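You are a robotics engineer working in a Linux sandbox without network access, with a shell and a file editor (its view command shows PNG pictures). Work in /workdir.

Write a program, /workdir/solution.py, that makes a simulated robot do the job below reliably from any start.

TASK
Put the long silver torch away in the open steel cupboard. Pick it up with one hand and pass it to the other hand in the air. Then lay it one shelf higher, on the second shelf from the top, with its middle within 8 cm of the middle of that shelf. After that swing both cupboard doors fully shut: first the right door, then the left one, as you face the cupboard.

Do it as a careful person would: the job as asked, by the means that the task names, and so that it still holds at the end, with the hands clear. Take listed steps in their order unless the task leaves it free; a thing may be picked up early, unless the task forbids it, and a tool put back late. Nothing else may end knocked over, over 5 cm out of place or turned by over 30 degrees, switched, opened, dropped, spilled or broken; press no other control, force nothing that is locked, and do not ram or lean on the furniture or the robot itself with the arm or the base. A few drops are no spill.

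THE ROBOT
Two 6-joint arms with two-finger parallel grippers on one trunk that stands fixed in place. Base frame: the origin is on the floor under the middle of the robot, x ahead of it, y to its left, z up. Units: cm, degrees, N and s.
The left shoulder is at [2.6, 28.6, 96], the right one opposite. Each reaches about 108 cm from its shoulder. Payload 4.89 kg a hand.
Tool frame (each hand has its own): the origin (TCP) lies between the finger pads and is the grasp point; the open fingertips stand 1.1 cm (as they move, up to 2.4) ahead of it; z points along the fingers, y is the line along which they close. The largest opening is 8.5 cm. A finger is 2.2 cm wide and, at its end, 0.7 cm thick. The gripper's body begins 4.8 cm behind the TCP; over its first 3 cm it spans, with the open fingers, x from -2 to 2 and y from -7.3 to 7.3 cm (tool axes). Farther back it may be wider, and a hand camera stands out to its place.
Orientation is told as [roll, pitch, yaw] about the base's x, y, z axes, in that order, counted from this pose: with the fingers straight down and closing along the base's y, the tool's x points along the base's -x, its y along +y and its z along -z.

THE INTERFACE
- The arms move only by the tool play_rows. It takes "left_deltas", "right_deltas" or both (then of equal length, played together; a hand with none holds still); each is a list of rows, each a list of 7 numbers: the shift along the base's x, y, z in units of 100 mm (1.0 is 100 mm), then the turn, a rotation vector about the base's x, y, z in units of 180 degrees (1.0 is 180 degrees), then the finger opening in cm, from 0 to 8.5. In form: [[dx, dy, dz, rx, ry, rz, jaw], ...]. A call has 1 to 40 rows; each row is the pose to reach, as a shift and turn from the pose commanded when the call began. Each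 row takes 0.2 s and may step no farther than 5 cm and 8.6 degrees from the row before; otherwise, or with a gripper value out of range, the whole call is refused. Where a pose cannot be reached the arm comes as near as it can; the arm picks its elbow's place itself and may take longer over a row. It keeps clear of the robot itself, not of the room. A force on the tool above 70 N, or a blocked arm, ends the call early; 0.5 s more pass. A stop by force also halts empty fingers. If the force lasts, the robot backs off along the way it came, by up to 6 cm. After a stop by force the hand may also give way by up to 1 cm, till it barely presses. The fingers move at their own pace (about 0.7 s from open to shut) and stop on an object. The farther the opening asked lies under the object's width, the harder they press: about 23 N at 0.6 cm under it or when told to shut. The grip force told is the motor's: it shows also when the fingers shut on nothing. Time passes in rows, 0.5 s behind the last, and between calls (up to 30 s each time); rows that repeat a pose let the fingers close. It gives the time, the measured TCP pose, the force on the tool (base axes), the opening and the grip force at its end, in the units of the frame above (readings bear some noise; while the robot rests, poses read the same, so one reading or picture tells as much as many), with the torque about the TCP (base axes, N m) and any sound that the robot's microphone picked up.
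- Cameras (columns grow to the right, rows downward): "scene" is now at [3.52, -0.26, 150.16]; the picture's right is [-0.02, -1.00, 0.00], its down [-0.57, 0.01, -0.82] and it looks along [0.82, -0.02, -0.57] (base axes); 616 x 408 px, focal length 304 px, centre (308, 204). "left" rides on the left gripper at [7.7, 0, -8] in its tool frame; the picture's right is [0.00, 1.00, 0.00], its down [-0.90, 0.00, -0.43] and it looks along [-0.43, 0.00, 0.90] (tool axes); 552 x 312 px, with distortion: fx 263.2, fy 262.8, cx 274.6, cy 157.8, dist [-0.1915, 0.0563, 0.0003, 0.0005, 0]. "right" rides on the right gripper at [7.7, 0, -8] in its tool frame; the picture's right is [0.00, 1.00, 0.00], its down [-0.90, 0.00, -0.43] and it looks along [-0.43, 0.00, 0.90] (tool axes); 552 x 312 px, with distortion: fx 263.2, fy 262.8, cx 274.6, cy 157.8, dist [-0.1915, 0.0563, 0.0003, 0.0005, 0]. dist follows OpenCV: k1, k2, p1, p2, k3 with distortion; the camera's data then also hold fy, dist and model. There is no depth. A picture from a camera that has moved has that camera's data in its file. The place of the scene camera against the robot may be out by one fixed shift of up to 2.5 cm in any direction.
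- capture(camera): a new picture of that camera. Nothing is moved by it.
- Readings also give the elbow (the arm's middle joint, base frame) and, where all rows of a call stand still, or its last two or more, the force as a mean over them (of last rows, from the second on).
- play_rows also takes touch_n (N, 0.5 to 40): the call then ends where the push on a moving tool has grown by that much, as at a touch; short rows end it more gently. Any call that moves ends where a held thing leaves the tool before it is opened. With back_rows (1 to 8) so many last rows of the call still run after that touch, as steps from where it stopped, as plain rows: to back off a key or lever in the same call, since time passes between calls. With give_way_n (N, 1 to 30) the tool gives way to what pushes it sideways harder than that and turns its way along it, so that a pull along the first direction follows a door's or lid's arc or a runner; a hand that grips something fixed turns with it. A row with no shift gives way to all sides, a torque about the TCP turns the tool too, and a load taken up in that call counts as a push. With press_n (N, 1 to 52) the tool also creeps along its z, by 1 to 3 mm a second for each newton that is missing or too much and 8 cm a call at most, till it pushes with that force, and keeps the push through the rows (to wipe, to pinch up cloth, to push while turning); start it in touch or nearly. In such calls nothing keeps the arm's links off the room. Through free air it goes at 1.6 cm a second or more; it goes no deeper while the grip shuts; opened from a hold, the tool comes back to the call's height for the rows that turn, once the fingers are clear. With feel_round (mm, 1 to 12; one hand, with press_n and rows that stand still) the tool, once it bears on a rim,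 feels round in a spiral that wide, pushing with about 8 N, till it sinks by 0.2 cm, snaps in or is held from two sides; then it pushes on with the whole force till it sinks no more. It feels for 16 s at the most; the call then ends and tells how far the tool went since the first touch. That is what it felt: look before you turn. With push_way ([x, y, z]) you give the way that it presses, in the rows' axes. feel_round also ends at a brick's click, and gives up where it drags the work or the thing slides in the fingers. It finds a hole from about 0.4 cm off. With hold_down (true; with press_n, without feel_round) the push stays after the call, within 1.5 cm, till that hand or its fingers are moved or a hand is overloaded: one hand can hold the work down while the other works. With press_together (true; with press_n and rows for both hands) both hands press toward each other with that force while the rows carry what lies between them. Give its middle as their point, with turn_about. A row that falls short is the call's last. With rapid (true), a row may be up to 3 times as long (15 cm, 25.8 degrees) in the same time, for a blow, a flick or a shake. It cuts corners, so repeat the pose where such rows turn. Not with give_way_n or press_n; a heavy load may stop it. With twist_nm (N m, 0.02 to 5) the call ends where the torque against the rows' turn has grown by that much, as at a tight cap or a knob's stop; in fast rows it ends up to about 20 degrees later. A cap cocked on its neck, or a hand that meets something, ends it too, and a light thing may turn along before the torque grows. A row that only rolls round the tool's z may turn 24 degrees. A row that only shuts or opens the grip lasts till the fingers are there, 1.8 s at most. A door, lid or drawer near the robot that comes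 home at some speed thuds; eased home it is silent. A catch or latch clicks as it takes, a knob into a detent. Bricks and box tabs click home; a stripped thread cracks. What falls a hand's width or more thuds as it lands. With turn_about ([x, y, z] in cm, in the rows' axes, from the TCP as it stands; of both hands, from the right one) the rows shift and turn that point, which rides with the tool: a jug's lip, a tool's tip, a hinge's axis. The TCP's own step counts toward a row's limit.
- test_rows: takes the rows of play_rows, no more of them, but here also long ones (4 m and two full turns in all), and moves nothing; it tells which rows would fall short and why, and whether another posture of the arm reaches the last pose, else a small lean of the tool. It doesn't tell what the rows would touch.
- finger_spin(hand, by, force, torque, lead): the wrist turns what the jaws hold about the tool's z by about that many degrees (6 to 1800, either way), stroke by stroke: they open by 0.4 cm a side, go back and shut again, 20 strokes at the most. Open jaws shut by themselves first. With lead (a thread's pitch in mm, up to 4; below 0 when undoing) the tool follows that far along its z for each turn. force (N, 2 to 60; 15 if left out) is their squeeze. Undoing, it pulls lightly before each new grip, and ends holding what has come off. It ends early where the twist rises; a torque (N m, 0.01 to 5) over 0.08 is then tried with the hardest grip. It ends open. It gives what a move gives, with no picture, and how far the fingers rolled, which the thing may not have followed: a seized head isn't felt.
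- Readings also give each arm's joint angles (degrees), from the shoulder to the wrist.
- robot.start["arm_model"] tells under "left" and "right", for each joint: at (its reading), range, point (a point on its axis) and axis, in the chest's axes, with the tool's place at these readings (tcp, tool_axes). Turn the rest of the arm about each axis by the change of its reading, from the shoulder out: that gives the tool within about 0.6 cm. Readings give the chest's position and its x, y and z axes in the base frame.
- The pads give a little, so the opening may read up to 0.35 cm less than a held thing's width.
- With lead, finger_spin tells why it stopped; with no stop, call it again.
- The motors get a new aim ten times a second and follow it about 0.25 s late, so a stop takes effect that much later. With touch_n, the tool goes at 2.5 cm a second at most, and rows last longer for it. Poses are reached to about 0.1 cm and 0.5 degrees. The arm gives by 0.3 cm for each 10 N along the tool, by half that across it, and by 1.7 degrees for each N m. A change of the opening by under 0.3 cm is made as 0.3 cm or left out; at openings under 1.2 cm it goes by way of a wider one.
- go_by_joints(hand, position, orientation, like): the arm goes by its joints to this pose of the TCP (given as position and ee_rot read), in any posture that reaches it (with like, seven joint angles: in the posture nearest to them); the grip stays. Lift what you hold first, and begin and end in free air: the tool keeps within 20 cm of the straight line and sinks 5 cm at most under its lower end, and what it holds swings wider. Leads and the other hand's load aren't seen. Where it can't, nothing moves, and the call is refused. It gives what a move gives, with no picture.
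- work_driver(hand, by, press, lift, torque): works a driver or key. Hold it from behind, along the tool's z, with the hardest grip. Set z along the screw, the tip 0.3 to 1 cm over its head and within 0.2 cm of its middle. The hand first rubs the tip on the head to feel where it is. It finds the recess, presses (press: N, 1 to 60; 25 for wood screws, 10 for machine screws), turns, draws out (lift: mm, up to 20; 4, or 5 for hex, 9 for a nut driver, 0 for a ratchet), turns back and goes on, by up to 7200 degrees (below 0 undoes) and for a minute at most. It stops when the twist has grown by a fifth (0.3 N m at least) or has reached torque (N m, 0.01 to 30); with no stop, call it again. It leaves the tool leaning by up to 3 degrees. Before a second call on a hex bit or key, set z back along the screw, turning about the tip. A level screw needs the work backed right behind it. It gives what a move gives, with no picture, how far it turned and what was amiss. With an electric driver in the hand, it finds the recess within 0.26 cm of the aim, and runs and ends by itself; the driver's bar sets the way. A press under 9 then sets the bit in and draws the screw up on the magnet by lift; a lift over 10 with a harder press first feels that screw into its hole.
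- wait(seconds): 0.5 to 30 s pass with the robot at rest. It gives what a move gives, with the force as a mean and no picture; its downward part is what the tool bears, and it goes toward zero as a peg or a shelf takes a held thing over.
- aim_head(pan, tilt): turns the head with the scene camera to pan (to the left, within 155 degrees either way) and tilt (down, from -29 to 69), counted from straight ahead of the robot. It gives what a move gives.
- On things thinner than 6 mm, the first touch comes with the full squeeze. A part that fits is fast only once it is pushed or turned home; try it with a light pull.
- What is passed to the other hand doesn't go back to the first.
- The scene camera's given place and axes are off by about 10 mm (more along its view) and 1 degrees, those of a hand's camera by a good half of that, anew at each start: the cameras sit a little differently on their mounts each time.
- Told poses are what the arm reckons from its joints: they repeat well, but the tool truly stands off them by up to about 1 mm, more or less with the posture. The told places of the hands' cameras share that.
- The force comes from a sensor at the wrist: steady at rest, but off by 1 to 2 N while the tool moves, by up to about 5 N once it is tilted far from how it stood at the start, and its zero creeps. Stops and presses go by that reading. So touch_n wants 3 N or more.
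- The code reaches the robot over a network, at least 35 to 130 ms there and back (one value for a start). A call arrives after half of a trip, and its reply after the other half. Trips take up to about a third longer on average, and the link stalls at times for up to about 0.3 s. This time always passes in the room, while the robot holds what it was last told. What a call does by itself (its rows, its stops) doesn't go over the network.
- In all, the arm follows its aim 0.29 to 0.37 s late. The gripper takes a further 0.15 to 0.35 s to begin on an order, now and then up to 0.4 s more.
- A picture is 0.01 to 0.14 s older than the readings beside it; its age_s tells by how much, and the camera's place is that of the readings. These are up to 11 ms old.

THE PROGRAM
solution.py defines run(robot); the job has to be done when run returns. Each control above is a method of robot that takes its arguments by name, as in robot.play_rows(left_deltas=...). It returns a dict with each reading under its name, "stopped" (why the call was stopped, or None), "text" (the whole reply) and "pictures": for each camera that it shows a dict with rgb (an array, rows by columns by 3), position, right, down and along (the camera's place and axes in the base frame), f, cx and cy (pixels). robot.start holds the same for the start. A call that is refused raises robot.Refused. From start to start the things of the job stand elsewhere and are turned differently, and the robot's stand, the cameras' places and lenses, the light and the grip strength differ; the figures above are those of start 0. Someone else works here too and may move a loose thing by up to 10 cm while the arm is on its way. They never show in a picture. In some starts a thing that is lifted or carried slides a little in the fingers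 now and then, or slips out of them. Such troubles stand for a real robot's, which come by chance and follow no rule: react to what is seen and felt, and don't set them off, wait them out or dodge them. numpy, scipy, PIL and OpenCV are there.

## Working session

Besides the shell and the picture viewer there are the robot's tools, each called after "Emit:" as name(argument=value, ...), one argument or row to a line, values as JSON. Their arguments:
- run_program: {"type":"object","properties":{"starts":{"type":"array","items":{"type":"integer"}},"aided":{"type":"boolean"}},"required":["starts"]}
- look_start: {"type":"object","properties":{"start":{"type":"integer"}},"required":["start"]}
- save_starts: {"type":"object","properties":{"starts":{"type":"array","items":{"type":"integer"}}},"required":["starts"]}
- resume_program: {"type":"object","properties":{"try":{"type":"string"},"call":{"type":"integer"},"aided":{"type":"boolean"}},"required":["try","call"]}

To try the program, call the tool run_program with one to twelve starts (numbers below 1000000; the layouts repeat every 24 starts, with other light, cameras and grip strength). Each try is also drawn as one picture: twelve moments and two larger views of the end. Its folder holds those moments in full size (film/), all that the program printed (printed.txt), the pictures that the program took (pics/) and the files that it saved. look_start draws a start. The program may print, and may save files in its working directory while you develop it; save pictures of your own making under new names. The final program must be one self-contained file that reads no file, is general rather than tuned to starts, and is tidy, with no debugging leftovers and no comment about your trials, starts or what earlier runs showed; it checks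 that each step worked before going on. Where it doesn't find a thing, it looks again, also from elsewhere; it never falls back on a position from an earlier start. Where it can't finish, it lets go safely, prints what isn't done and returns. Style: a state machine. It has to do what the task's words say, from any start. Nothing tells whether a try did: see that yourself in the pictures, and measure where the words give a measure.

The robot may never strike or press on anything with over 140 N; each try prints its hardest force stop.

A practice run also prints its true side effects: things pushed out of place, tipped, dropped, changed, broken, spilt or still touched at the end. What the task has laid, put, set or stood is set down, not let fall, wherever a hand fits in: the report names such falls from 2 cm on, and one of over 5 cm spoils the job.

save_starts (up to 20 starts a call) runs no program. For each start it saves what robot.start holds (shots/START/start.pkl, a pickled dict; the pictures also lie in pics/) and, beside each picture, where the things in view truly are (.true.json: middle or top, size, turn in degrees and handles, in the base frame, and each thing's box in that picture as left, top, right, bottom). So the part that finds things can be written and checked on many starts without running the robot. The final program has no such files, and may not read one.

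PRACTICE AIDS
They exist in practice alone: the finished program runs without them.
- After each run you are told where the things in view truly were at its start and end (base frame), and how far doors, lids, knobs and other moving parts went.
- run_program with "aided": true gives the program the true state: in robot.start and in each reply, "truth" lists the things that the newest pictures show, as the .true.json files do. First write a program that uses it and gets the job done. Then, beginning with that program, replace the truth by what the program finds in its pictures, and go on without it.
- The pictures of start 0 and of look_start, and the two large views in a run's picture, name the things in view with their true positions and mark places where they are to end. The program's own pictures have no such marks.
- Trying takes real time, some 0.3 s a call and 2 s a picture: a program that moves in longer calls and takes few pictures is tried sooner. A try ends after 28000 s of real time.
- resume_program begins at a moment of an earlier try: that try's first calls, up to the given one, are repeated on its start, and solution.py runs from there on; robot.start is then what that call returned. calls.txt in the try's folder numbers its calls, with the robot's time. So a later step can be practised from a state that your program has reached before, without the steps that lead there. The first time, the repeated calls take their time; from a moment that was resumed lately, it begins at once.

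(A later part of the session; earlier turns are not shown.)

```bash
cd /workdir && wc -l src/*.py && cat build.sh && cat src/90_task.py
```

```text
    9 src/00_head.py
  102 src/10_arm.py
  181 src/20_body.py
   55 src/30_cupboard.py
   91 src/40_motion.py
  130 src/50_view.py
  198 src/55_fit.py
  147 src/58_torch.py
  125 src/60_things.py
   68 src/70_holds.py
  239 src/75_plans.py
  464 src/90_task.py
 1809 total
#!/bin/bash
# usage: build.sh [extra files appended]
cd /workdir; cat src/*.py "$@" > solution.py; cat src/*.py > tools/lib.py

# ---------------------------------------------------------------- the job

GOAL_AIM, GOAL_TOLERANCE = 5.5, 7.0  # cm from the shelf's middle: as planned, and as measured afterwards
WIDEST_DOOR, SHUT_DOOR = np.radians(105.0), np.radians(1.5)
MOST_VISITS = 12


class Halt(Exception):
    """The job cannot go on."""


class Blocked(Exception):
    """A step did not go through and may be tried again."""


class Slipped(Exception):
    """The torch has left the fingers."""


class Job:
    """The state machine: each state does one step, checks it and gives the next state."""

    def __init__(self, robot):
        self.arms = Arms(robot)
        self.eyes = Eyes(self.arms)
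        self.rng = np.random.default_rng(0)
        self.cupboard, self.things, self.surveys = None, [], []
        self.level, self.pose, self.sights = TORCH_SHELF, None, []  # where the torch lies, and what shows it
        self.holder, self.hold = None, None  # or which hand has it, and how
        self.hand, self.reach, self.errand = None, None, None  # the working hand, its way to the shelf, its task
        self.passing, self.relay_poses = None, None
        self.taker, self.laid, self.stowed, self.open_doors = None, False, False, ["right", "left"]
        self.resting, self.halted = set(), None

    def undone(self):
        steps = [(self.taker, "passing the torch to the other hand"),
                 (self.stowed, "laying it in the middle of the second shelf from the top")]
        steps += [(side not in self.open_doors, f"shutting the {side} door") for side in ("right", "left")]
        steps += [(len(self.resting) == len(HANDS), "taking the hands clear")]
        return [step for done, step in steps if not done]

    # ------------------------------------------------------------ moving

    def load(self, hand):
        return torch_balls(*held(self.hold, np.zeros(3), np.eye(3))) if hand == self.holder else None

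    def bare_space(self, hand, jaw=JAW_OPEN, **options):
        """The room for an arm if the other one is out of the way."""
        return Space(hand, self.cupboard.prisms(**options) + self.things, jaw, self.arms.shunned[hand])

    def space(self, hand, **options):
        """The room for an arm as everything stands now."""
        other = OTHER[hand]
        balls = np.column_stack(body_balls(other, self.arms.joints(other), self.arms.width(other), self.load(other)))
        if self.pose is not None:
            balls = np.vstack([balls, torch_balls(*lying(self.pose, self.level))])
        jaw = min(self.arms.width(hand), JAW_OPEN)
        return self.bare_space(hand, jaw, **options)._replace(load=self.load(hand), balls=balls)

    def check(self, stopped=None):
        """Makes sure that a move went through and that the torch is still held."""
        if stopped:
            self.arms.wait(1.0)
        if self.holder and not 2 * BODY_RADIUS - 0.7 < self.arms.width(self.holder) < 2 * HEAD_RADIUS + 0.5:
            raise Slipped
        if stopped:
            raise Blocked(stopped)

    def travel(self, hand, goals, jaw=None):
        """Goes through free air to the first of the goals that can be reached; gives its index."""
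        self.resting.discard(hand)
        if jaw is not None and jaw < self.arms.jaw[hand]:
            self.arms.grip(hand, jaw)
        space = self.space(hand)
        for room, index in product((3.0, 2.0, 1.3), range(len(goals))):
            path = find_path(space, self.arms.joints(hand), goals[index], self.rng, room)
            if path:
                self.check(self.arms.follow(hand, path))
                if jaw is not None and jaw > self.arms.jaw[hand]:
                    self.arms.grip(hand, jaw)
                return index
        raise Blocked(f"no way for the {hand} arm")

    def rest(self, hand):
        if hand not in self.resting:
            self.travel(hand, plan_resting(self.space(hand), self.cupboard, self.arms.joints(hand), self.rng))
            self.resting.add(hand)

    def on_reach(self, share):
        """The tool's pose on the way from the lying torch (0) to the pose away from it (1)."""
        tcps, rots = straight(*self.reach.at, *self.reach.away, np.array([share]))
        return tcps[0], rots[0]

    def set_down(self, reaches, level):
        """Lowers the torch until the shelf bears it and lets go; False if it had first shifted in the fingers."""
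        hand, reaches = self.holder, reaches[:32:8]
        self.level = level
        self.reach = reaches[self.travel(hand, [inverse(hand, *reach.away) for reach in reaches])]
        if self.see_hold([hand]):
            return False
        tcp, rot = self.reach.at
        self.check(self.arms.line(hand, *self.on_reach(2.5 / (self.reach.away[0] - tcp)[2])))
        touch = self.arms.line(hand, tcp, rot, 0.3, touch_n=6.0) or self.arms.line(hand, tcp - 2.5 * UP, rot, 0.2, touch_n=6.0)
        self.check()
        if not touch or self.arms.pose(hand)[0][2] > tcp[2] + 1.8:
            self.check(self.arms.line(hand, *self.reach.away))
            return False
        self.arms.grip(hand, self.reach.jaw)
        self.holder, self.pose, self.sights = None, self.reach.pose, []
        self.check(self.arms.line(hand, *self.reach.away))
        return True

    def swing(self, hand, side, target):
        """Pushes a door until it meets its stop; tells whether that was felt."""
        start = self.cupboard.doors[side]
        face = 1.0 if target < start else -1.0
        space = self.space(hand, without=side)._replace(jaw=0.0)
        styles = plan_push(space, self.cupboard, side, face, target, self.arms.joints(hand), self.rng)[:48:12]
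        firsts = [push_poses(self.cupboard, side, face, style, [start]) for style in styles]
        goals = [inverse(hand, tcps[0] + DOOR_STAND_OFF * outs[0], rots[0]) for tcps, rots, outs, _ in firsts]
        style = styles[self.travel(hand, goals, 0.0)]

        def poses(angles):
            return push_poses(self.cupboard, side, face, style, angles)[:3]

        tcps, rots, outs = poses([start])
        self.check(self.arms.line(hand, tcps[0] + 1.5 * outs[0], rots[0], 1.5))
        first, near, beyond = start + face * 1.5 / style[0], target + face * np.radians(4.0), target - face * np.radians(3.0)
        stopped, felt = None, None
        if face * (first - near) > 0:
            shares = np.linspace(0.0, 1.0, int(abs(near - first) / np.radians(1.6)) + 8)[1:]
            eased = 0.3 * shares + 0.35 - 0.35 * np.cos(np.pi * shares)
            stopped, first = self.arms.play(hand, *poses(first + (near - first) * eased)[:2]), near
        if not stopped:
            felt = self.arms.play(hand, *poses(np.linspace(first, beyond, 20)[1:])[:2], touch_n=20.0)
        angles = np.linspace(start, beyond, 400)
        tcps, _, outs = poses(angles)
        tcp, rot = self.arms.pose(hand)
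        nearest = np.linalg.norm(tcps - tcp, axis=1).argmin()
        self.cupboard.doors[side] = np.clip(angles[nearest], 1e-3, WIDEST_DOOR - 1e-3)
        self.check(self.arms.line(hand, tcp + DOOR_STAND_OFF * outs[nearest], rot, 0.8))
        return bool(felt)

    # ------------------------------------------------------------ looking

    def watch(self, hand, level, across):
        """Takes a view of a shelf with a hand camera and brings the things up to date; None if it cannot get there."""
        eye = self.cupboard.to_base([SHELF_FRONT - 14.0, across, level + 28.0])
        target = self.cupboard.to_base([-6.0, across / 2, level])
        goals = plan_watching(self.space(hand)._replace(jaw=JAW_OPEN), eye, target, self.arms.joints(hand), self.rng)
        if not goals:
            return None
        self.travel(hand, goals, JAW_OPEN)
        view = self.eyes.take(hand)
        if sum(old.name == hand for old in self.surveys) < 2:
            self.surveys.append(view)
            find_fingers([old for old in self.surveys if old.name == hand], self.rng)
            fit_cupboard(self.cupboard, self.surveys, self.eyes.mounts, (5, 4, 3, 3, 2.5, 2.5))
        self.things = find_things([view], self.cupboard, self.things, self.rng)
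        return view

    def see_torch(self):
        """Looks at the lying torch with the working hand; gives its score, or None if it is not where it was."""
        sight = shelf_sight(self.eyes.take(self.hand), self.cupboard, self.level, self.things)
        pose, score = find_torch([sight], self.cupboard, self.level, self.rng, self.pose)
        if alike(pose, self.pose) > 0.3 and score > 0:
            self.sights.append(sight)
            return score - TORCH_SEEN * alike(pose, self.pose)
        if score > TORCH_SEEN:
            self.pose = pose
        return None

    def see_hold(self, cameras):
        """Measures how the torch sits in the fingers; tells whether it has shifted by much."""
        tcp, rot = self.arms.pose(self.holder)
        views = [self.eyes.take(name) for name in cameras] + [self.eyes.glance(tcp)]
        self.check()
        old, (self.hold, _) = self.hold, find_hold(views, tcp, rot, self.hold, self.rng)
        return np.any(np.abs(self.hold - old) > [0.8, 0.8, 0.1])

    # ------------------------------------------------------------ planning

    def off_goal(self, poses):
        return np.hypot(poses[..., 0] - self.cupboard.x, poses[..., 1] - self.cupboard.y)

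    def pick_reaches(self, hand, skew=0.0):
        space = self.bare_space(hand, worked=self.level)
        return shelf_reaches(space, self.level, np.tile(self.pose, (60000 if skew else 20000, 1)), self.rng, skew=skew)

    def goal_reaches(self, hand, hold=None):
        def cost(poses):
            return np.where(self.off_goal(poses) < GOAL_AIM, 0.12 * self.off_goal(poses) ** 2, np.inf)

        spots = self.rng.normal([self.cupboard.x, self.cupboard.y], 2.5, (30000, 2))
        poses = np.column_stack([spots, self.rng.uniform(-np.pi, np.pi, len(spots))])
        return shelf_reaches(self.bare_space(hand, worked=GOAL_SHELF), GOAL_SHELF, poses, self.rng, cost, hold, -0.3)

    def front_reaches(self, hand, level, hold=None):
        """Ways for a hand to be at a torch that lies on any free place at the front of a shelf."""
        def cost(poses):
            middle, axis = lying(poses, level)
            feet = np.stack([middle - TORCH_HALF * axis, middle + 3.9 * axis])
            inside = self.cupboard.from_base(feet)[..., 0].min(0) - SHELF_FRONT
            points = middle[:, None] + np.linspace(-7.0, 7.0, 8)[:, None] * axis[:, None]
            free = prism_gaps(points, HEAD_RADIUS, self.things + TRUNK[:1]).min(1)
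            return np.where((inside > 1.0) & (free > 0.8), 2.0 - np.minimum(free, 2.0), np.inf)

        spots = self.cupboard.to_base(self.rng.uniform([SHELF_FRONT + 2, -35, 0], [SHELF_FRONT + 14, 35, 0], (150000, 3)))
        poses = np.column_stack([spots[:, :2], self.rng.uniform(-np.pi, np.pi, len(spots))])
        return shelf_reaches(self.bare_space(hand, worked=level), level, poses[np.isfinite(cost(poses))], self.rng, cost, hold)

    def find_passing(self, giver, taker):
        sides = sorted([0.0, self.cupboard.y])
        region = [35.0, sides[0] - 20.0, 88.0], [self.cupboard.x + HINGE_X, sides[1] + 20.0, 130.0]
        giving = self.bare_space(giver, hold_width(self.hold) + AIR_OPENING)._replace(load=self.load(giver))
        taking = self.bare_space(taker, 2 * HEAD_RADIUS + AIR_OPENING)
        joints = {hand: self.arms.joints(hand) for hand in HANDS}
        for _ in range(4):
            lays = self.goal_reaches(taker)
            passing = lays and plan_passing(giving, taking, self.hold, lays, joints, region, self.rng)
            if passing:
                return passing
        return None

    def taking_pose(self, back=0.0):
        tcp, rot = hold_pose(self.passing.hold, *held(self.hold, *self.arms.pose(self.holder)), self.passing.side)
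        return tcp - back * rot[:, 2], rot

    # ------------------------------------------------------------ the states

    def survey(self):
        """Finds the cupboard and what stands in it."""
        if self.surveys:
            self.surveys.append(self.eyes.glance(np.array([100.0, self.rng.uniform(-40.0, 40.0), 80.0])))
        else:
            self.surveys = [self.eyes.view(name, self.arms.robot.start["pictures"][name]) for name in ("scene",) + HANDS]
            for view in self.surveys[1:]:
                find_fingers([view], self.rng)
        self.cupboard = locate_cupboard(self.surveys, self.eyes.mounts)
        if self.cupboard is None:
            return self.survey
        self.things = find_things(self.surveys, self.cupboard, [], self.rng)
        self.hand = "left" if self.cupboard.y > 0 else "right"
        for hand in HANDS:
            self.rest(hand)
        self.surveys.append(self.eyes.glance(self.cupboard.to_base([SHELF_FRONT, 0.0, 95.0])))
        self.things = find_things(self.surveys[-1:], self.cupboard, self.things, self.rng)
        return self.search

    def search(self):
        """Looks for the torch from in front of its shelf, from other places and on the other shelf if need be."""
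        levels = self.level, TORCH_SHELF + GOAL_SHELF - self.level
        for hand, level in product((self.hand, OTHER[self.hand]), levels):
            self.rest(OTHER[hand])
            sights = []
            for across in (0.0, 18.0 * SIDE[hand], -18.0 * SIDE[hand]):
                view = self.watch(hand, level, across)
                if view:
                    sights.append(shelf_sight(view, self.cupboard, level, self.things))
                    pose, score = find_torch(sights, self.cupboard, level, self.rng)
                    if score > TORCH_SEEN:
                        self.pose, self.level, self.sights = pose, level, sights
                        return self.measure
        raise Halt("the torch is on neither shelf")

    def measure(self):
        """Tells whether the torch has been laid where it belongs."""
        self.stowed = self.laid and self.level == GOAL_SHELF and self.off_goal(self.pose) < GOAL_TOLERANCE
        return self.shut_door if self.stowed else self.choose

    def choose(self):
        """Decides which hand picks the torch up, and what for."""
        picks = {hand: self.pick_reaches(hand) for hand in HANDS}
        lays = {hand: self.goal_reaches(hand) for hand in HANDS}
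        pairs = [(picks[h][0].worth + lays[OTHER[h]][0].worth, h) for h in HANDS if picks[h] and lays[OTHER[h]]]
        movers = [hand for hand in HANDS if picks[hand]]
        if self.taker in movers:
            self.hand, self.errand = self.taker, self.lay
        elif pairs:
            self.hand, self.errand = max(pairs)[1], self.offer
        elif movers:
            self.hand, self.errand = movers[0], self.relay
            if self.cupboard.doors[OTHER[self.hand]] < WIDEST_DOOR - np.radians(2.0):
                return self.widen
            self.relay_poses = [reach.pose for reach in self.front_reaches(OTHER[self.hand], TORCH_SHELF)]
            if not self.relay_poses:
                raise Blocked(f"the {OTHER[self.hand]} hand cannot reach the shelf")
        else:
            raise Blocked("neither hand can reach the torch")
        self.reach = picks[self.hand][0]
        return self.approach

    def widen(self):
        """Opens the door that is in the other arm's way as far as it goes."""
        self.rest(OTHER[self.hand])
        self.swing(self.hand, OTHER[self.hand], WIDEST_DOOR)
        return self.choose

    def approach(self):
        """Goes over the torch, sees whether it still lies as it did, and aims anew."""
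        hand, old = self.hand, self.pose
        self.rest(OTHER[hand])
        self.travel(hand, [inverse(hand, *self.reach.away)], self.reach.jaw)
        if self.see_torch() is None:
            return self.search
        self.pose, _ = find_torch(self.sights, self.cupboard, self.level, self.rng, old)
        spin = turn(2, self.pose[2] - old[2])
        at, away = ((np.r_[self.pose[:2], 0] + spin @ (tcp - np.r_[old[:2], 0]), spin @ rot)
                    for tcp, rot in (self.reach.at, self.reach.away))
        self.reach = self.reach._replace(pose=self.pose, at=at, away=away)
        space = self.bare_space(hand, self.arms.jaw[hand], worked=self.level)
        room = space.gap(inverse(hand, *straight(*at, *away, np.linspace(0, 1, 7)))).min()
        return self.pick if room > 0.5 and alike(self.pose, old) > 0.3 else self.choose

    def pick(self):
        """Goes down with an eye on the torch, grips it and lifts it."""
        hand, reach, width = self.hand, self.reach, hold_width(self.reach.hold)
        self.check(self.arms.line(hand, *reach.away))
        for share in (0.55, 0.0):
            tcp, rot = self.on_reach(share)
            self.arms.line(hand, tcp, rot, 0.5, touch_n=8.0)
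            if np.linalg.norm(self.arms.pose(hand)[0] - tcp) > 0.6 or self.see_torch() is None:
                break
        else:
            self.arms.grip(hand, 0.0)
            if abs(self.arms.width(hand) - width) < 0.5:
                self.holder, self.hold, self.pose, self.laid = hand, reach.hold, None, False
                self.check(self.arms.line(hand, *reach.away))
                return self.errand
            self.arms.grip(hand, reach.jaw)
        self.check(self.arms.line(hand, *reach.away))
        return self.search

    def relay(self):
        """Sets the torch down at the front of its shelf, where the other hand can reach it."""
        space, poses = self.bare_space(self.holder, worked=TORCH_SHELF), np.tile(self.relay_poses, (100, 1))
        reaches = shelf_reaches(space, TORCH_SHELF, poses, self.rng, hold=self.hold)
        if not reaches:
            return self.park
        return self.review if self.set_down(reaches, TORCH_SHELF) else self.relay

    def offer(self):
        """Holds the torch out and brings the other hand before it."""
        giver, taker = self.holder, OTHER[self.holder]
        self.passing = self.find_passing(giver, taker)
        if not self.passing:
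            return self.park
        if span(self.passing.giver_joints, self.arms.joints(giver)) > 1.0:
            self.rest(taker)
            self.travel(giver, [self.passing.giver_joints])
        self.travel(taker, [inverse(taker, *self.taking_pose(STAND_OFF))], hold_width(self.passing.hold) + AIR_OPENING)
        return self.offer if self.see_hold(HANDS) else self.take_over

    def take_over(self):
        """Grips the torch with the other hand; only then does the first let go."""
        giver, taker, hold = self.holder, OTHER[self.holder], self.passing.hold
        self.check(self.arms.line(taker, *self.taking_pose(STAND_OFF)))
        stopped = self.arms.line(taker, *self.taking_pose(), 0.5, touch_n=8.0)
        if not stopped:
            self.arms.grip(taker, 0.0)
        if stopped or abs(self.arms.width(taker) - hold_width(hold)) > 0.5:
            self.arms.grip(taker, hold_width(hold) + AIR_OPENING)
            self.check(self.arms.line(taker, *self.taking_pose(STAND_OFF)))
            self.see_hold(HANDS)
            return self.offer
        self.arms.grip(giver, hold_width(self.hold) + AIR_OPENING)
        self.holder, self.hold, self.hand, self.taker, self.errand = taker, hold, taker, taker, self.lay
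        tcp, rot = self.arms.pose(giver)
        self.check(self.arms.line(giver, tcp - STAND_OFF * rot[:, 2], rot))
        self.see_hold(HANDS)
        return self.lay

    def lay(self):
        """Lays the torch in the middle of the second shelf from the top."""
        self.rest(OTHER[self.holder])
        reaches = self.goal_reaches(self.holder, self.hold) or self.goal_reaches(self.holder, self.hold)
        if not reaches:
            return self.park
        self.laid = self.set_down(reaches, GOAL_SHELF)
        return self.review if self.laid else self.lay

    def park(self):
        """Sets the torch down wherever there is room, so that it can be gripped anew."""
        self.rest(OTHER[self.holder])
        for level in (GOAL_SHELF, TORCH_SHELF) if self.taker else (TORCH_SHELF,):
            reaches = self.front_reaches(self.holder, level, self.hold)
            if reaches:
                return self.review if self.set_down(reaches, level) else self.errand
        raise Blocked("no place to set the torch down")

    def review(self):
        """Looks at the torch that has just been set down."""
        score = self.see_torch()
        if score is None or score < TORCH_SEEN:
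            return self.search
        self.pose, _ = find_torch(self.sights, self.cupboard, self.level, self.rng, self.pose)
        return self.measure

    def shut_door(self):
        """Pushes the next door shut with the hand on its side, until its stop is felt."""
        side = self.open_doors[0]
        self.rest(OTHER[side])
        if self.swing(side, side, 0.0) and self.cupboard.doors[side] < SHUT_DOOR:
            self.open_doors.pop(0)
        return self.resume

    def withdraw(self):
        """Takes the hands clear."""
        for hand in HANDS:
            self.rest(hand)

    def recover(self):
        """Takes the empty hand off the torch that it has lost."""
        hand, self.holder = self.holder, None
        tcp, rot = self.arms.pose(hand)
        middle, axis = held(self.hold, tcp, rot)
        self.level = GOAL_SHELF if middle[2] > GOAL_SHELF else TORCH_SHELF
        self.pose = np.array([*middle[:2], np.arctan2(axis[1], axis[0])])
        if min(np.linalg.norm(self.on_reach(share)[0] - tcp) for share in np.linspace(0, 1, 9)) < 2.0:
            self.check(self.arms.line(hand, *self.reach.away))
        return self.resume

    def resume(self):
        """Goes on from how things stand."""
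        if self.halted:
            return self.give_up
        if self.holder:
            return self.errand
        if self.stowed:
            return self.shut_door if self.open_doors else self.withdraw
        return self.search if self.cupboard else self.survey

    def give_up(self):
        """Sets down what is held, and takes the hands clear."""
        if self.holder:
            self.park()
            return self.give_up
        return self.withdraw if self.cupboard else None

    def drive(self, state):
        """Runs states until there is no next one; gives why it halted, or None."""
        visits, trouble = Counter(), "it leads nowhere"
        while state:
            visits[state.__name__] += 1
            if visits[state.__name__] > MOST_VISITS:
                return f"the step '{state.__name__}' keeps coming back: {trouble}"
            try:
                state = state()
            except Slipped:
                state, trouble = self.recover, "the torch slipped"
            except (Blocked, self.arms.robot.Refused) as why:
                state, trouble = self.resume, why
            except Halt as why:
                return str(why)
        return None


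def run(robot):
    job = Job(robot)
    job.halted = job.drive(job.survey)
    if job.halted:
        job.drive(job.give_up)
        print(f"Stopped, as {job.halted}. Not done: {'; '.join(job.undone())}.")
```

```bash
cd /workdir && cat src/75_plans.py
```

```text
# ---------------------------------------------------------------- planning
# Each planner tries many poses at random and keeps those with the most to spare.

Reach = namedtuple("Reach", "worth hold jaw pose at away")
Passing = namedtuple("Passing", "giver_joints hold side")
GRIP_ZONES = {2 * BODY_RADIUS: (-TORCH_HALF, 2.2), 2 * HEAD_RADIUS: (3.9, TORCH_HALF)}
BALANCE_PLACE = 1.0
END_ON = np.arctan2(LENS_PLACE[2], LENS_PLACE[0])  # held at this angle, the torch points at the hand's camera
SHELF_OPENING, AIR_OPENING, STAND_OFF, DOOR_STAND_OFF = 2.0, 3.2, 10.0, 5.0


def hold_width(hold):
    return 2 * (HEAD_RADIUS if pad_touch(hold, 4.0)[2] > 3.3 else BODY_RADIUS)


def slack(q):
    """From 0 to 1: how far the joints are from their limits."""
    return np.nan_to_num(np.clip(np.minimum(q - JOINT_LOW, JOINT_HIGH - q).min(-1) / 0.15, 0, 1))


def judge_holds(holds, width):
    """What each hold on the part of the torch with this width is worth."""
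    bite, first, last = pad_touch(holds, width)
    margin = np.minimum(first - GRIP_ZONES[width][0], GRIP_ZONES[width][1] - last)
    gaps = torch_gaps(hand_balls(width), *held(holds + [0.6, 0.0, 0.0], np.zeros(3), np.eye(3)))
    room = gaps[:, PAD_BALLS:].min(1)
    worth = (4.0 * np.minimum(bite, 2.0) + np.minimum(margin, 1.5) + np.minimum(room, 1.2) - 0.6 * np.abs(np.sin(holds[:, 2]))
             - 0.7 * (last > SWITCH_PLACE - 1.3) * (first < SWITCH_PLACE + 1.3) - 0.3 * np.abs((first + last) / 2 - BALANCE_PLACE)
             + 3.0 * np.minimum(np.abs(np.sin(holds[:, 2] - END_ON)), 0.85))
    return np.where((bite > 1.0) & (margin > 0.2) & (room > 0.3) & (gaps.min(1) > -0.1), worth, -np.inf)


def in_sight(middle, axis, tcp, rot):
    """From 0 to 1: how much of the torch lies in the field of the hand's camera."""
    points = (middle - tcp)[:, None] + np.linspace(-TORCH_HALF, TORCH_HALF, 7)[:, None] * axis[:, None]
    local = (points @ rot - LENS_PLACE) @ LENS_AXES.T
    return np.all(np.abs(local[..., :2]) < [1.0, 0.58] * local[..., 2:], -1).mean(1)


def hand_room(jaw, tcp, rot, middle, axis):
    """The smallest gap between the hand and the torch."""
    back = np.swapaxes(rot, -1, -2)
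    return torch_gaps(hand_balls(jaw), apply(back, middle - tcp), apply(back, axis)).min(-1)


def gripped(trials, level):
    """Middle and axis of the torch once the fingers have turned it into line with them."""
    middle, axis = lying(trials[..., :3], level)
    turned = apply(turn(2, trials[..., 10]), axis)
    return middle + (trials[..., 4] + trials[..., 11])[..., None] * (axis - turned), turned


def judge_reaches(space, level, width, trials, cost, hold, clearance):
    """Holds, tool poses at the torch and away from it, worth and room for each trial.

    A trial is the torch's pose; the way round of the hand, its place on the torch, its tilt and its roll; the rise,
    retreat and twist that take it away; and its skew to the torch, with the pivot of that from its place.
    """
    flip, place, tilt, roll, rise, back, twist, skew, _ = trials[:, 3:].T
    middle, axis = gripped(trials, level)
    side = from_above(axis, roll)
    holds = np.column_stack([place, np.zeros(len(place)), np.where(flip, np.pi - tilt, tilt)])
    if hold is not None:
        holds[:] = hold
    tcp, rot = hold_pose(holds, middle, axis, side)
    sunk = level - np.minimum(lowest(tcp, rot, width), lowest(tcp, rot, space.jaw))
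    if hold is None:
        raised = np.maximum((sunk + clearance) / side[:, 2], -0.5)
        holds[:, 1] = np.where(flip, -raised, raised)
        tcp, worth = tcp + raised[:, None] * side, judge_holds(holds, width)
    else:
        raised = np.maximum(sunk + 0.1, 0)
        tcp, worth = tcp + raised[:, None] * UP, np.where(raised < 1.6, -6.0 * raised, -np.inf)
    off = rise[:, None] * side - back[:, None] * rot[..., 2]
    away = tcp + off, hold_pose(holds, middle, axis, from_above(axis, roll + twist))[1]
    q, q_away = inverse(space.hand, tcp, rot), inverse(space.hand, *away)
    worth += 1.5 * np.minimum(slack(q), slack(q_away)) + 2.0 * in_sight(middle, axis, *away)
    worth += 0.3 * np.minimum(off[:, 2], 7.0) + 0.1 * np.minimum(-(off * rot[..., 2]).sum(1), 9.0)
    worth -= np.abs(roll) + np.abs(twist) + 4.0 * np.abs(skew) + (cost(trials[:, :3]) if cost else 0.0)
    usable = np.flatnonzero(np.isfinite(worth + q[:, 0] + q_away[:, 0]) & (off[:, 2] > 4.0))
    room = np.full(len(trials), -np.inf)
    for part in np.array_split(usable[np.argsort(-worth[usable])], len(usable) // 800 + 1)[:5]:
        if (room > 2.2).sum() < 60:
            room[part] = np.minimum(np.minimum(space.gap(q[part]), space.gap(q_away[part])), 2.5)
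            if skew.any():
                past = hand_room(space.jaw, tcp[part], rot[part], *lying(trials[part, :3], level))
                swept = prism_gaps(middle[part, None] + TORCH_PROFILE[:, :1] * axis[part, None], HEAD_RADIUS, space.prisms)
                room[part] = np.minimum.reduce([room[part], 3.0 * past, 1.5 + swept.min(1)])
    return holds, (tcp, rot), away, worth, room


def shelf_reaches(space, level, poses, rng, cost=None, hold=None, clearance=0.25, skew=0.0):
    """Ways for a hand to be at a lying torch, in any hold or the given one; the best first.

    With a function that tells their cost, poses near those given are tried too.
    With a skew, the hand may stand turned to the torch by up to that angle.
    """
    found = []
    for width in GRIP_ZONES if hold is None else [hold_width(hold)]:
        opened = space._replace(jaw=min(width + SHELF_OPENING + 4.0 * skew, JAW_OPEN))
        first, last = GRIP_ZONES[width]
        high = np.array([last, 1.15, 0.55 + 0.4 * skew, 6.0, 9.0, 0.6, skew, 2.5 * skew])
        low = np.r_[first, -high[1:3], 0.0, 2.0, -high[5:]]
        spread = np.r_[np.array([8.0, 16.0, 1.5]) * bool(cost), 0.0, high - low]
        trials = np.column_stack([poses, rng.integers(2, size=len(poses)), rng.uniform(low, high, (len(poses), len(low)))])
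        for scatter in (0.12, 0.08, 0.05, 0.03, None):
            holds, at, away, worth, room = judge_reaches(opened, level, width, trials, cost, hold, clearance)
            order = np.argsort(-worth - (6.0 if skew else 3.0) * room)[:min(np.isfinite(room).sum(), 100)]
            if scatter is None or not len(order) or (len(trials) == len(poses) and (room > 2.2).sum() >= 60):
                break
            trials = np.tile(trials[order], (30, 1))
            trials[len(order):] += scatter * spread * rng.normal(size=trials[len(order):].shape)
            trials[:, 4:] = np.clip(trials[:, 4:], low, high)
        for i in order[:50]:
            tcps, rots = straight(at[0][i], at[1][i], away[0][i], away[1][i], np.linspace(0, 1, 7))
            spare = opened.gap(inverse(space.hand, tcps, rots)).min()
            middle, axis = lying(trials[i, :3], level)
            past = hand_room(opened.jaw, tcps, rots, middle, axis).min()
            before, after = torch_balls(middle, axis), torch_balls(*gripped(trials[i], level))
            swept = prism_gaps(after[:, :3] + (tcps - tcps[0])[:, None], after[:, 3], space.prisms).min()
            need = min(prism_gaps(before[:, :3], before[:, 3], space.prisms).min(), 0.5) - 0.2 if hold is None else 1.0
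            if spare > 0.8 and past > 0.3 and swept > need:
                found.append(Reach(worth[i] + 2.0 * min(spare, 2.5) + min(past, 0.9) + min(swept, 2.0), holds[i],
                                   opened.jaw, trials[i, :3], (tcps[0], rots[0]), (tcps[-1], rots[-1])))
    return sorted(found, key=lambda reach: -reach.worth)


def hand_cover(jaw, tcp, rot):
    balls = hand_balls(jaw)
    return tcp[..., None, :] + balls[:, :3] @ np.swapaxes(rot, -1, -2), balls[:, 3]


def plan_passing(giver, taker, hold, lays, joints, region, rng):
    """Where the giver offers the torch and how the taker grips it, so that it can lay it down; None if nowhere."""
    count = 60000
    rot = Rotation.random(count, rng).as_matrix()
    tcp = rng.uniform(*region, (count, 3))
    tcp[:count // 10], rot[:count // 10] = forward(giver.hand, joints[giver.hand])
    choice, side = rng.integers(len(lays), size=count), rng.normal(size=(count, 3))
    holds = np.array([lay.hold for lay in lays])[choice]
    tcp2, rot2 = hold_pose(holds, *held(hold, tcp, rot), side)
    q, q2 = inverse(giver.hand, tcp, rot), inverse(taker.hand, tcp2, rot2)
    back = inverse(giver.hand, tcp - STAND_OFF * rot[..., 2], rot)
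    back2 = inverse(taker.hand, tcp2 - STAND_OFF * rot2[..., 2], rot2)
    ends = np.array([inverse(taker.hand, *lay.away) for lay in lays])[choice]
    worth = (np.array([lay.worth for lay in lays])[choice] + 2.0 * np.minimum.reduce([slack(j) for j in (q, q2, back, back2)])
             - 0.02 * (span(q, joints[giver.hand]) + span(q2, ends) + 0.5 * span(back2, joints[taker.hand])))
    usable = np.flatnonzero(np.isfinite(worth + back[:, 0]) & (np.abs(holds[:, 0] - hold[0]) > 3.0))
    usable = usable[np.argsort(-worth[usable])[:2500]]
    room = np.minimum(np.minimum(giver.gap(q[usable]), taker.gap(q2[usable])), 5.0)
    usable, room = usable[room > 2.0], room[room > 2.0]
    apart = ball_gap(*hand_cover(giver.jaw, tcp[usable], rot[usable]), *hand_cover(taker.jaw, tcp2[usable], rot2[usable]))
    best = (-np.inf, None)
    for i in usable[np.argsort(-worth[usable] - 0.6 * room - 1.5 * np.minimum(apart, 3.0))[:40]]:
        steps = np.linspace(0.0, STAND_OFF, 6)[:, None]
        leaving = inverse(giver.hand, tcp[i] - steps * rot[i, :, 2], rot[i])
        coming = inverse(taker.hand, tcp2[i] - steps * rot2[i, :, 2], rot2[i])
        room = min(giver.gap(leaving).min(), taker.gap(coming).min())
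        if room > 2.0:
            (mine, radii), (theirs, other_radii) = body_balls(giver.hand, leaving, giver.jaw), body_balls(taker.hand, coming, taker.jaw)
            apart = min(ball_gap(mine[0], radii, theirs, other_radii).min(), ball_gap(mine, radii, theirs[0], other_radii).min())
            total = worth[i] + 0.6 * min(room, 5.0) + 1.5 * min(apart, 3.0)
            if apart > 1.0 and total > best[0]:
                best = (total, Passing(q[i], holds[i], side[i]))
    return best[1]


def push_poses(cupboard, side, face, style, angles):
    """Tool poses with the shut fingertips on a door's front (face 1) or back (-1), at these angles of the door.

    A style is the distance from the hinge, the height, the tool's slant to the open and to the shut door, its pitch
    and its roll. Also gives the way out of that face, and how far the rest of the hand stays behind the fingertips.
    """
    radius, height, open_slant, shut_slant, pitch, roll = style
    hinge, along, out = (np.array(part) for part in zip(*(cupboard.door_axes(side, angle) for angle in angles)))
    spot, out = hinge + radius * along + (DOOR_FRONT if face > 0 else DOOR_BACK) * out + height * UP, face * out
    slant = (shut_slant + (open_slant - shut_slant) * np.asarray(angles) / np.radians(100.0))[:, None]
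    behind = np.cos(slant) * out + np.sin(slant) * along
    rot = tool_frame(-np.cos(pitch) * behind - np.sin(pitch) * UP, np.cross(UP, behind)) @ turn(2, roll)
    centres, radii = hand_cover(0.0, np.zeros(3), rot)
    ahead = radii - (centres * out[:, None]).sum(-1)
    tips = ahead[:, :PAD_BALLS].max(1)
    return spot + tips[:, None] * out, rot, out, (tips - ahead[:, PAD_BALLS:].max(1)).min()


def plan_push(space, cupboard, side, face, target, joints, rng):
    """Styles for pushing a door to the target angle, the best first."""
    start = cupboard.doors[side]
    angles = np.r_[start, start + (target - start) * np.linspace(0.0, 1.0, 14) ** 1.4, target]
    stand_off = DOOR_STAND_OFF * np.r_[1.0, np.zeros(len(angles) - 2), 1.0][:, None]
    doors = [cupboard.door_prisms(side, angle) for angle in angles]
    low, high = np.array([[24.0, 84.0, -0.3, -0.8, -0.3, -np.pi], [35.0, 140.0, 0.8, 0.7, 0.8, np.pi]])
    found = []
    for trial in range(1600):
        style = rng.uniform(low, high)
        if trial > 900 and found:
            style = np.clip(max(found, key=lambda f: f[0])[1] + 0.08 * (high - low) * rng.normal(size=6), low, high)
        tcps, rots, outs, spare = push_poses(cupboard, side, face, style, angles)
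        q = inverse(space.hand, tcps + stand_off * outs, rots)
        if spare > 1.0 and np.isfinite(q).all() and np.abs(np.diff(q, axis=0)).max() < 0.6:
            centres, radii = body_balls(space.hand, q, 0.0)
            to_door = np.min([prism_gaps(balls, radii, door) for balls, door in zip(centres, doors)], axis=0)
            palm_room = to_door[len(ARM_BALLS) + PAD_BALLS:].min()
            room = min(space.gap(q).min(), to_door[:len(ARM_BALLS)].min())
            if palm_room > 1.0 and room > 1.5:
                found.append((2.0 * min(palm_room, 3.0) + 1.5 * min(room, 4.5) + 2.0 * slack(q).min() + 0.1 * style[0]
                              - 2.0 * np.hypot(style[3], style[4]) - 0.01 * span(q[0], joints), style))
    return [style for _, style in sorted(found, key=lambda f: -f[0])]


def plan_watching(space, eye, target, joints, rng):
    """Joint angles that put the hand camera near this place, looking at the target; the best first."""
    count = 3000
    eyes = eye + rng.normal(size=(count, 3)) * rng.uniform(0.0, 9.0, (count, 1)) * [1.0, 1.0, 0.4]
    roll = rng.normal(0.0, 0.3, count) + np.pi * rng.integers(2, size=count)
    lens = tool_frame(target - eyes, -UP) @ turn(2, roll)
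    rot = lens @ Rotation.from_matrix(LENS_AXES).as_matrix()
    q = inverse(space.hand, eyes - apply(rot, LENS_PLACE), rot)
    room = space.gap(q)
    worth = (np.minimum(room, 5.0) + slack(q) - 0.25 * np.linalg.norm(eyes - eye, axis=1) - 3.0 * np.abs(np.sin(roll))
             - 2.0 * (np.cos(roll) < 0) - 0.005 * span(q, joints))
    return [q[i] for i in np.argsort(-np.where(room > 2.5, worth, -np.inf))[:min(5, (room > 2.5).sum())]]


def plan_resting(space, cupboard, joints, rng):
    """Joint angles out of the way of the doors, the other arm and the head's view; the best first."""
    m = SIDE[space.hand]
    kept_free = [cupboard.block(HINGE_X - DOOR_WIDTH, 0, -200, 200, 0, 300), prism(50, -36 * m, 50, 50, 0, 300),
                 prism(-70, 0, 50, 200, 0, 300), prism(0, 0, 200, 200, 190, 300), prism(0, 0, 200, 200, 0, 85)]
    q = rng.uniform(JOINT_LOW, JOINT_HIGH, (4000, 6))
    q[:, :2] = rng.uniform([-0.4, -0.7], [0.6, 0.0], (len(q), 2))
    q[:, 5] = joints[5]
    q[0] = joints
    spare = prism_gaps(*body_balls(space.hand, q, space.jaw), kept_free).min(1)
    usable = np.argsort(-spare)[:600]
    room = space.gap(q[usable])
    worth = np.minimum(spare[usable], 3.0) + np.minimum(room, 4.0) + slack(q[usable]) - 0.02 * span(q[usable], joints)
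    return [q[usable[i]] for i in np.argsort(-worth)[:5] if room[i] > 1.0]
```

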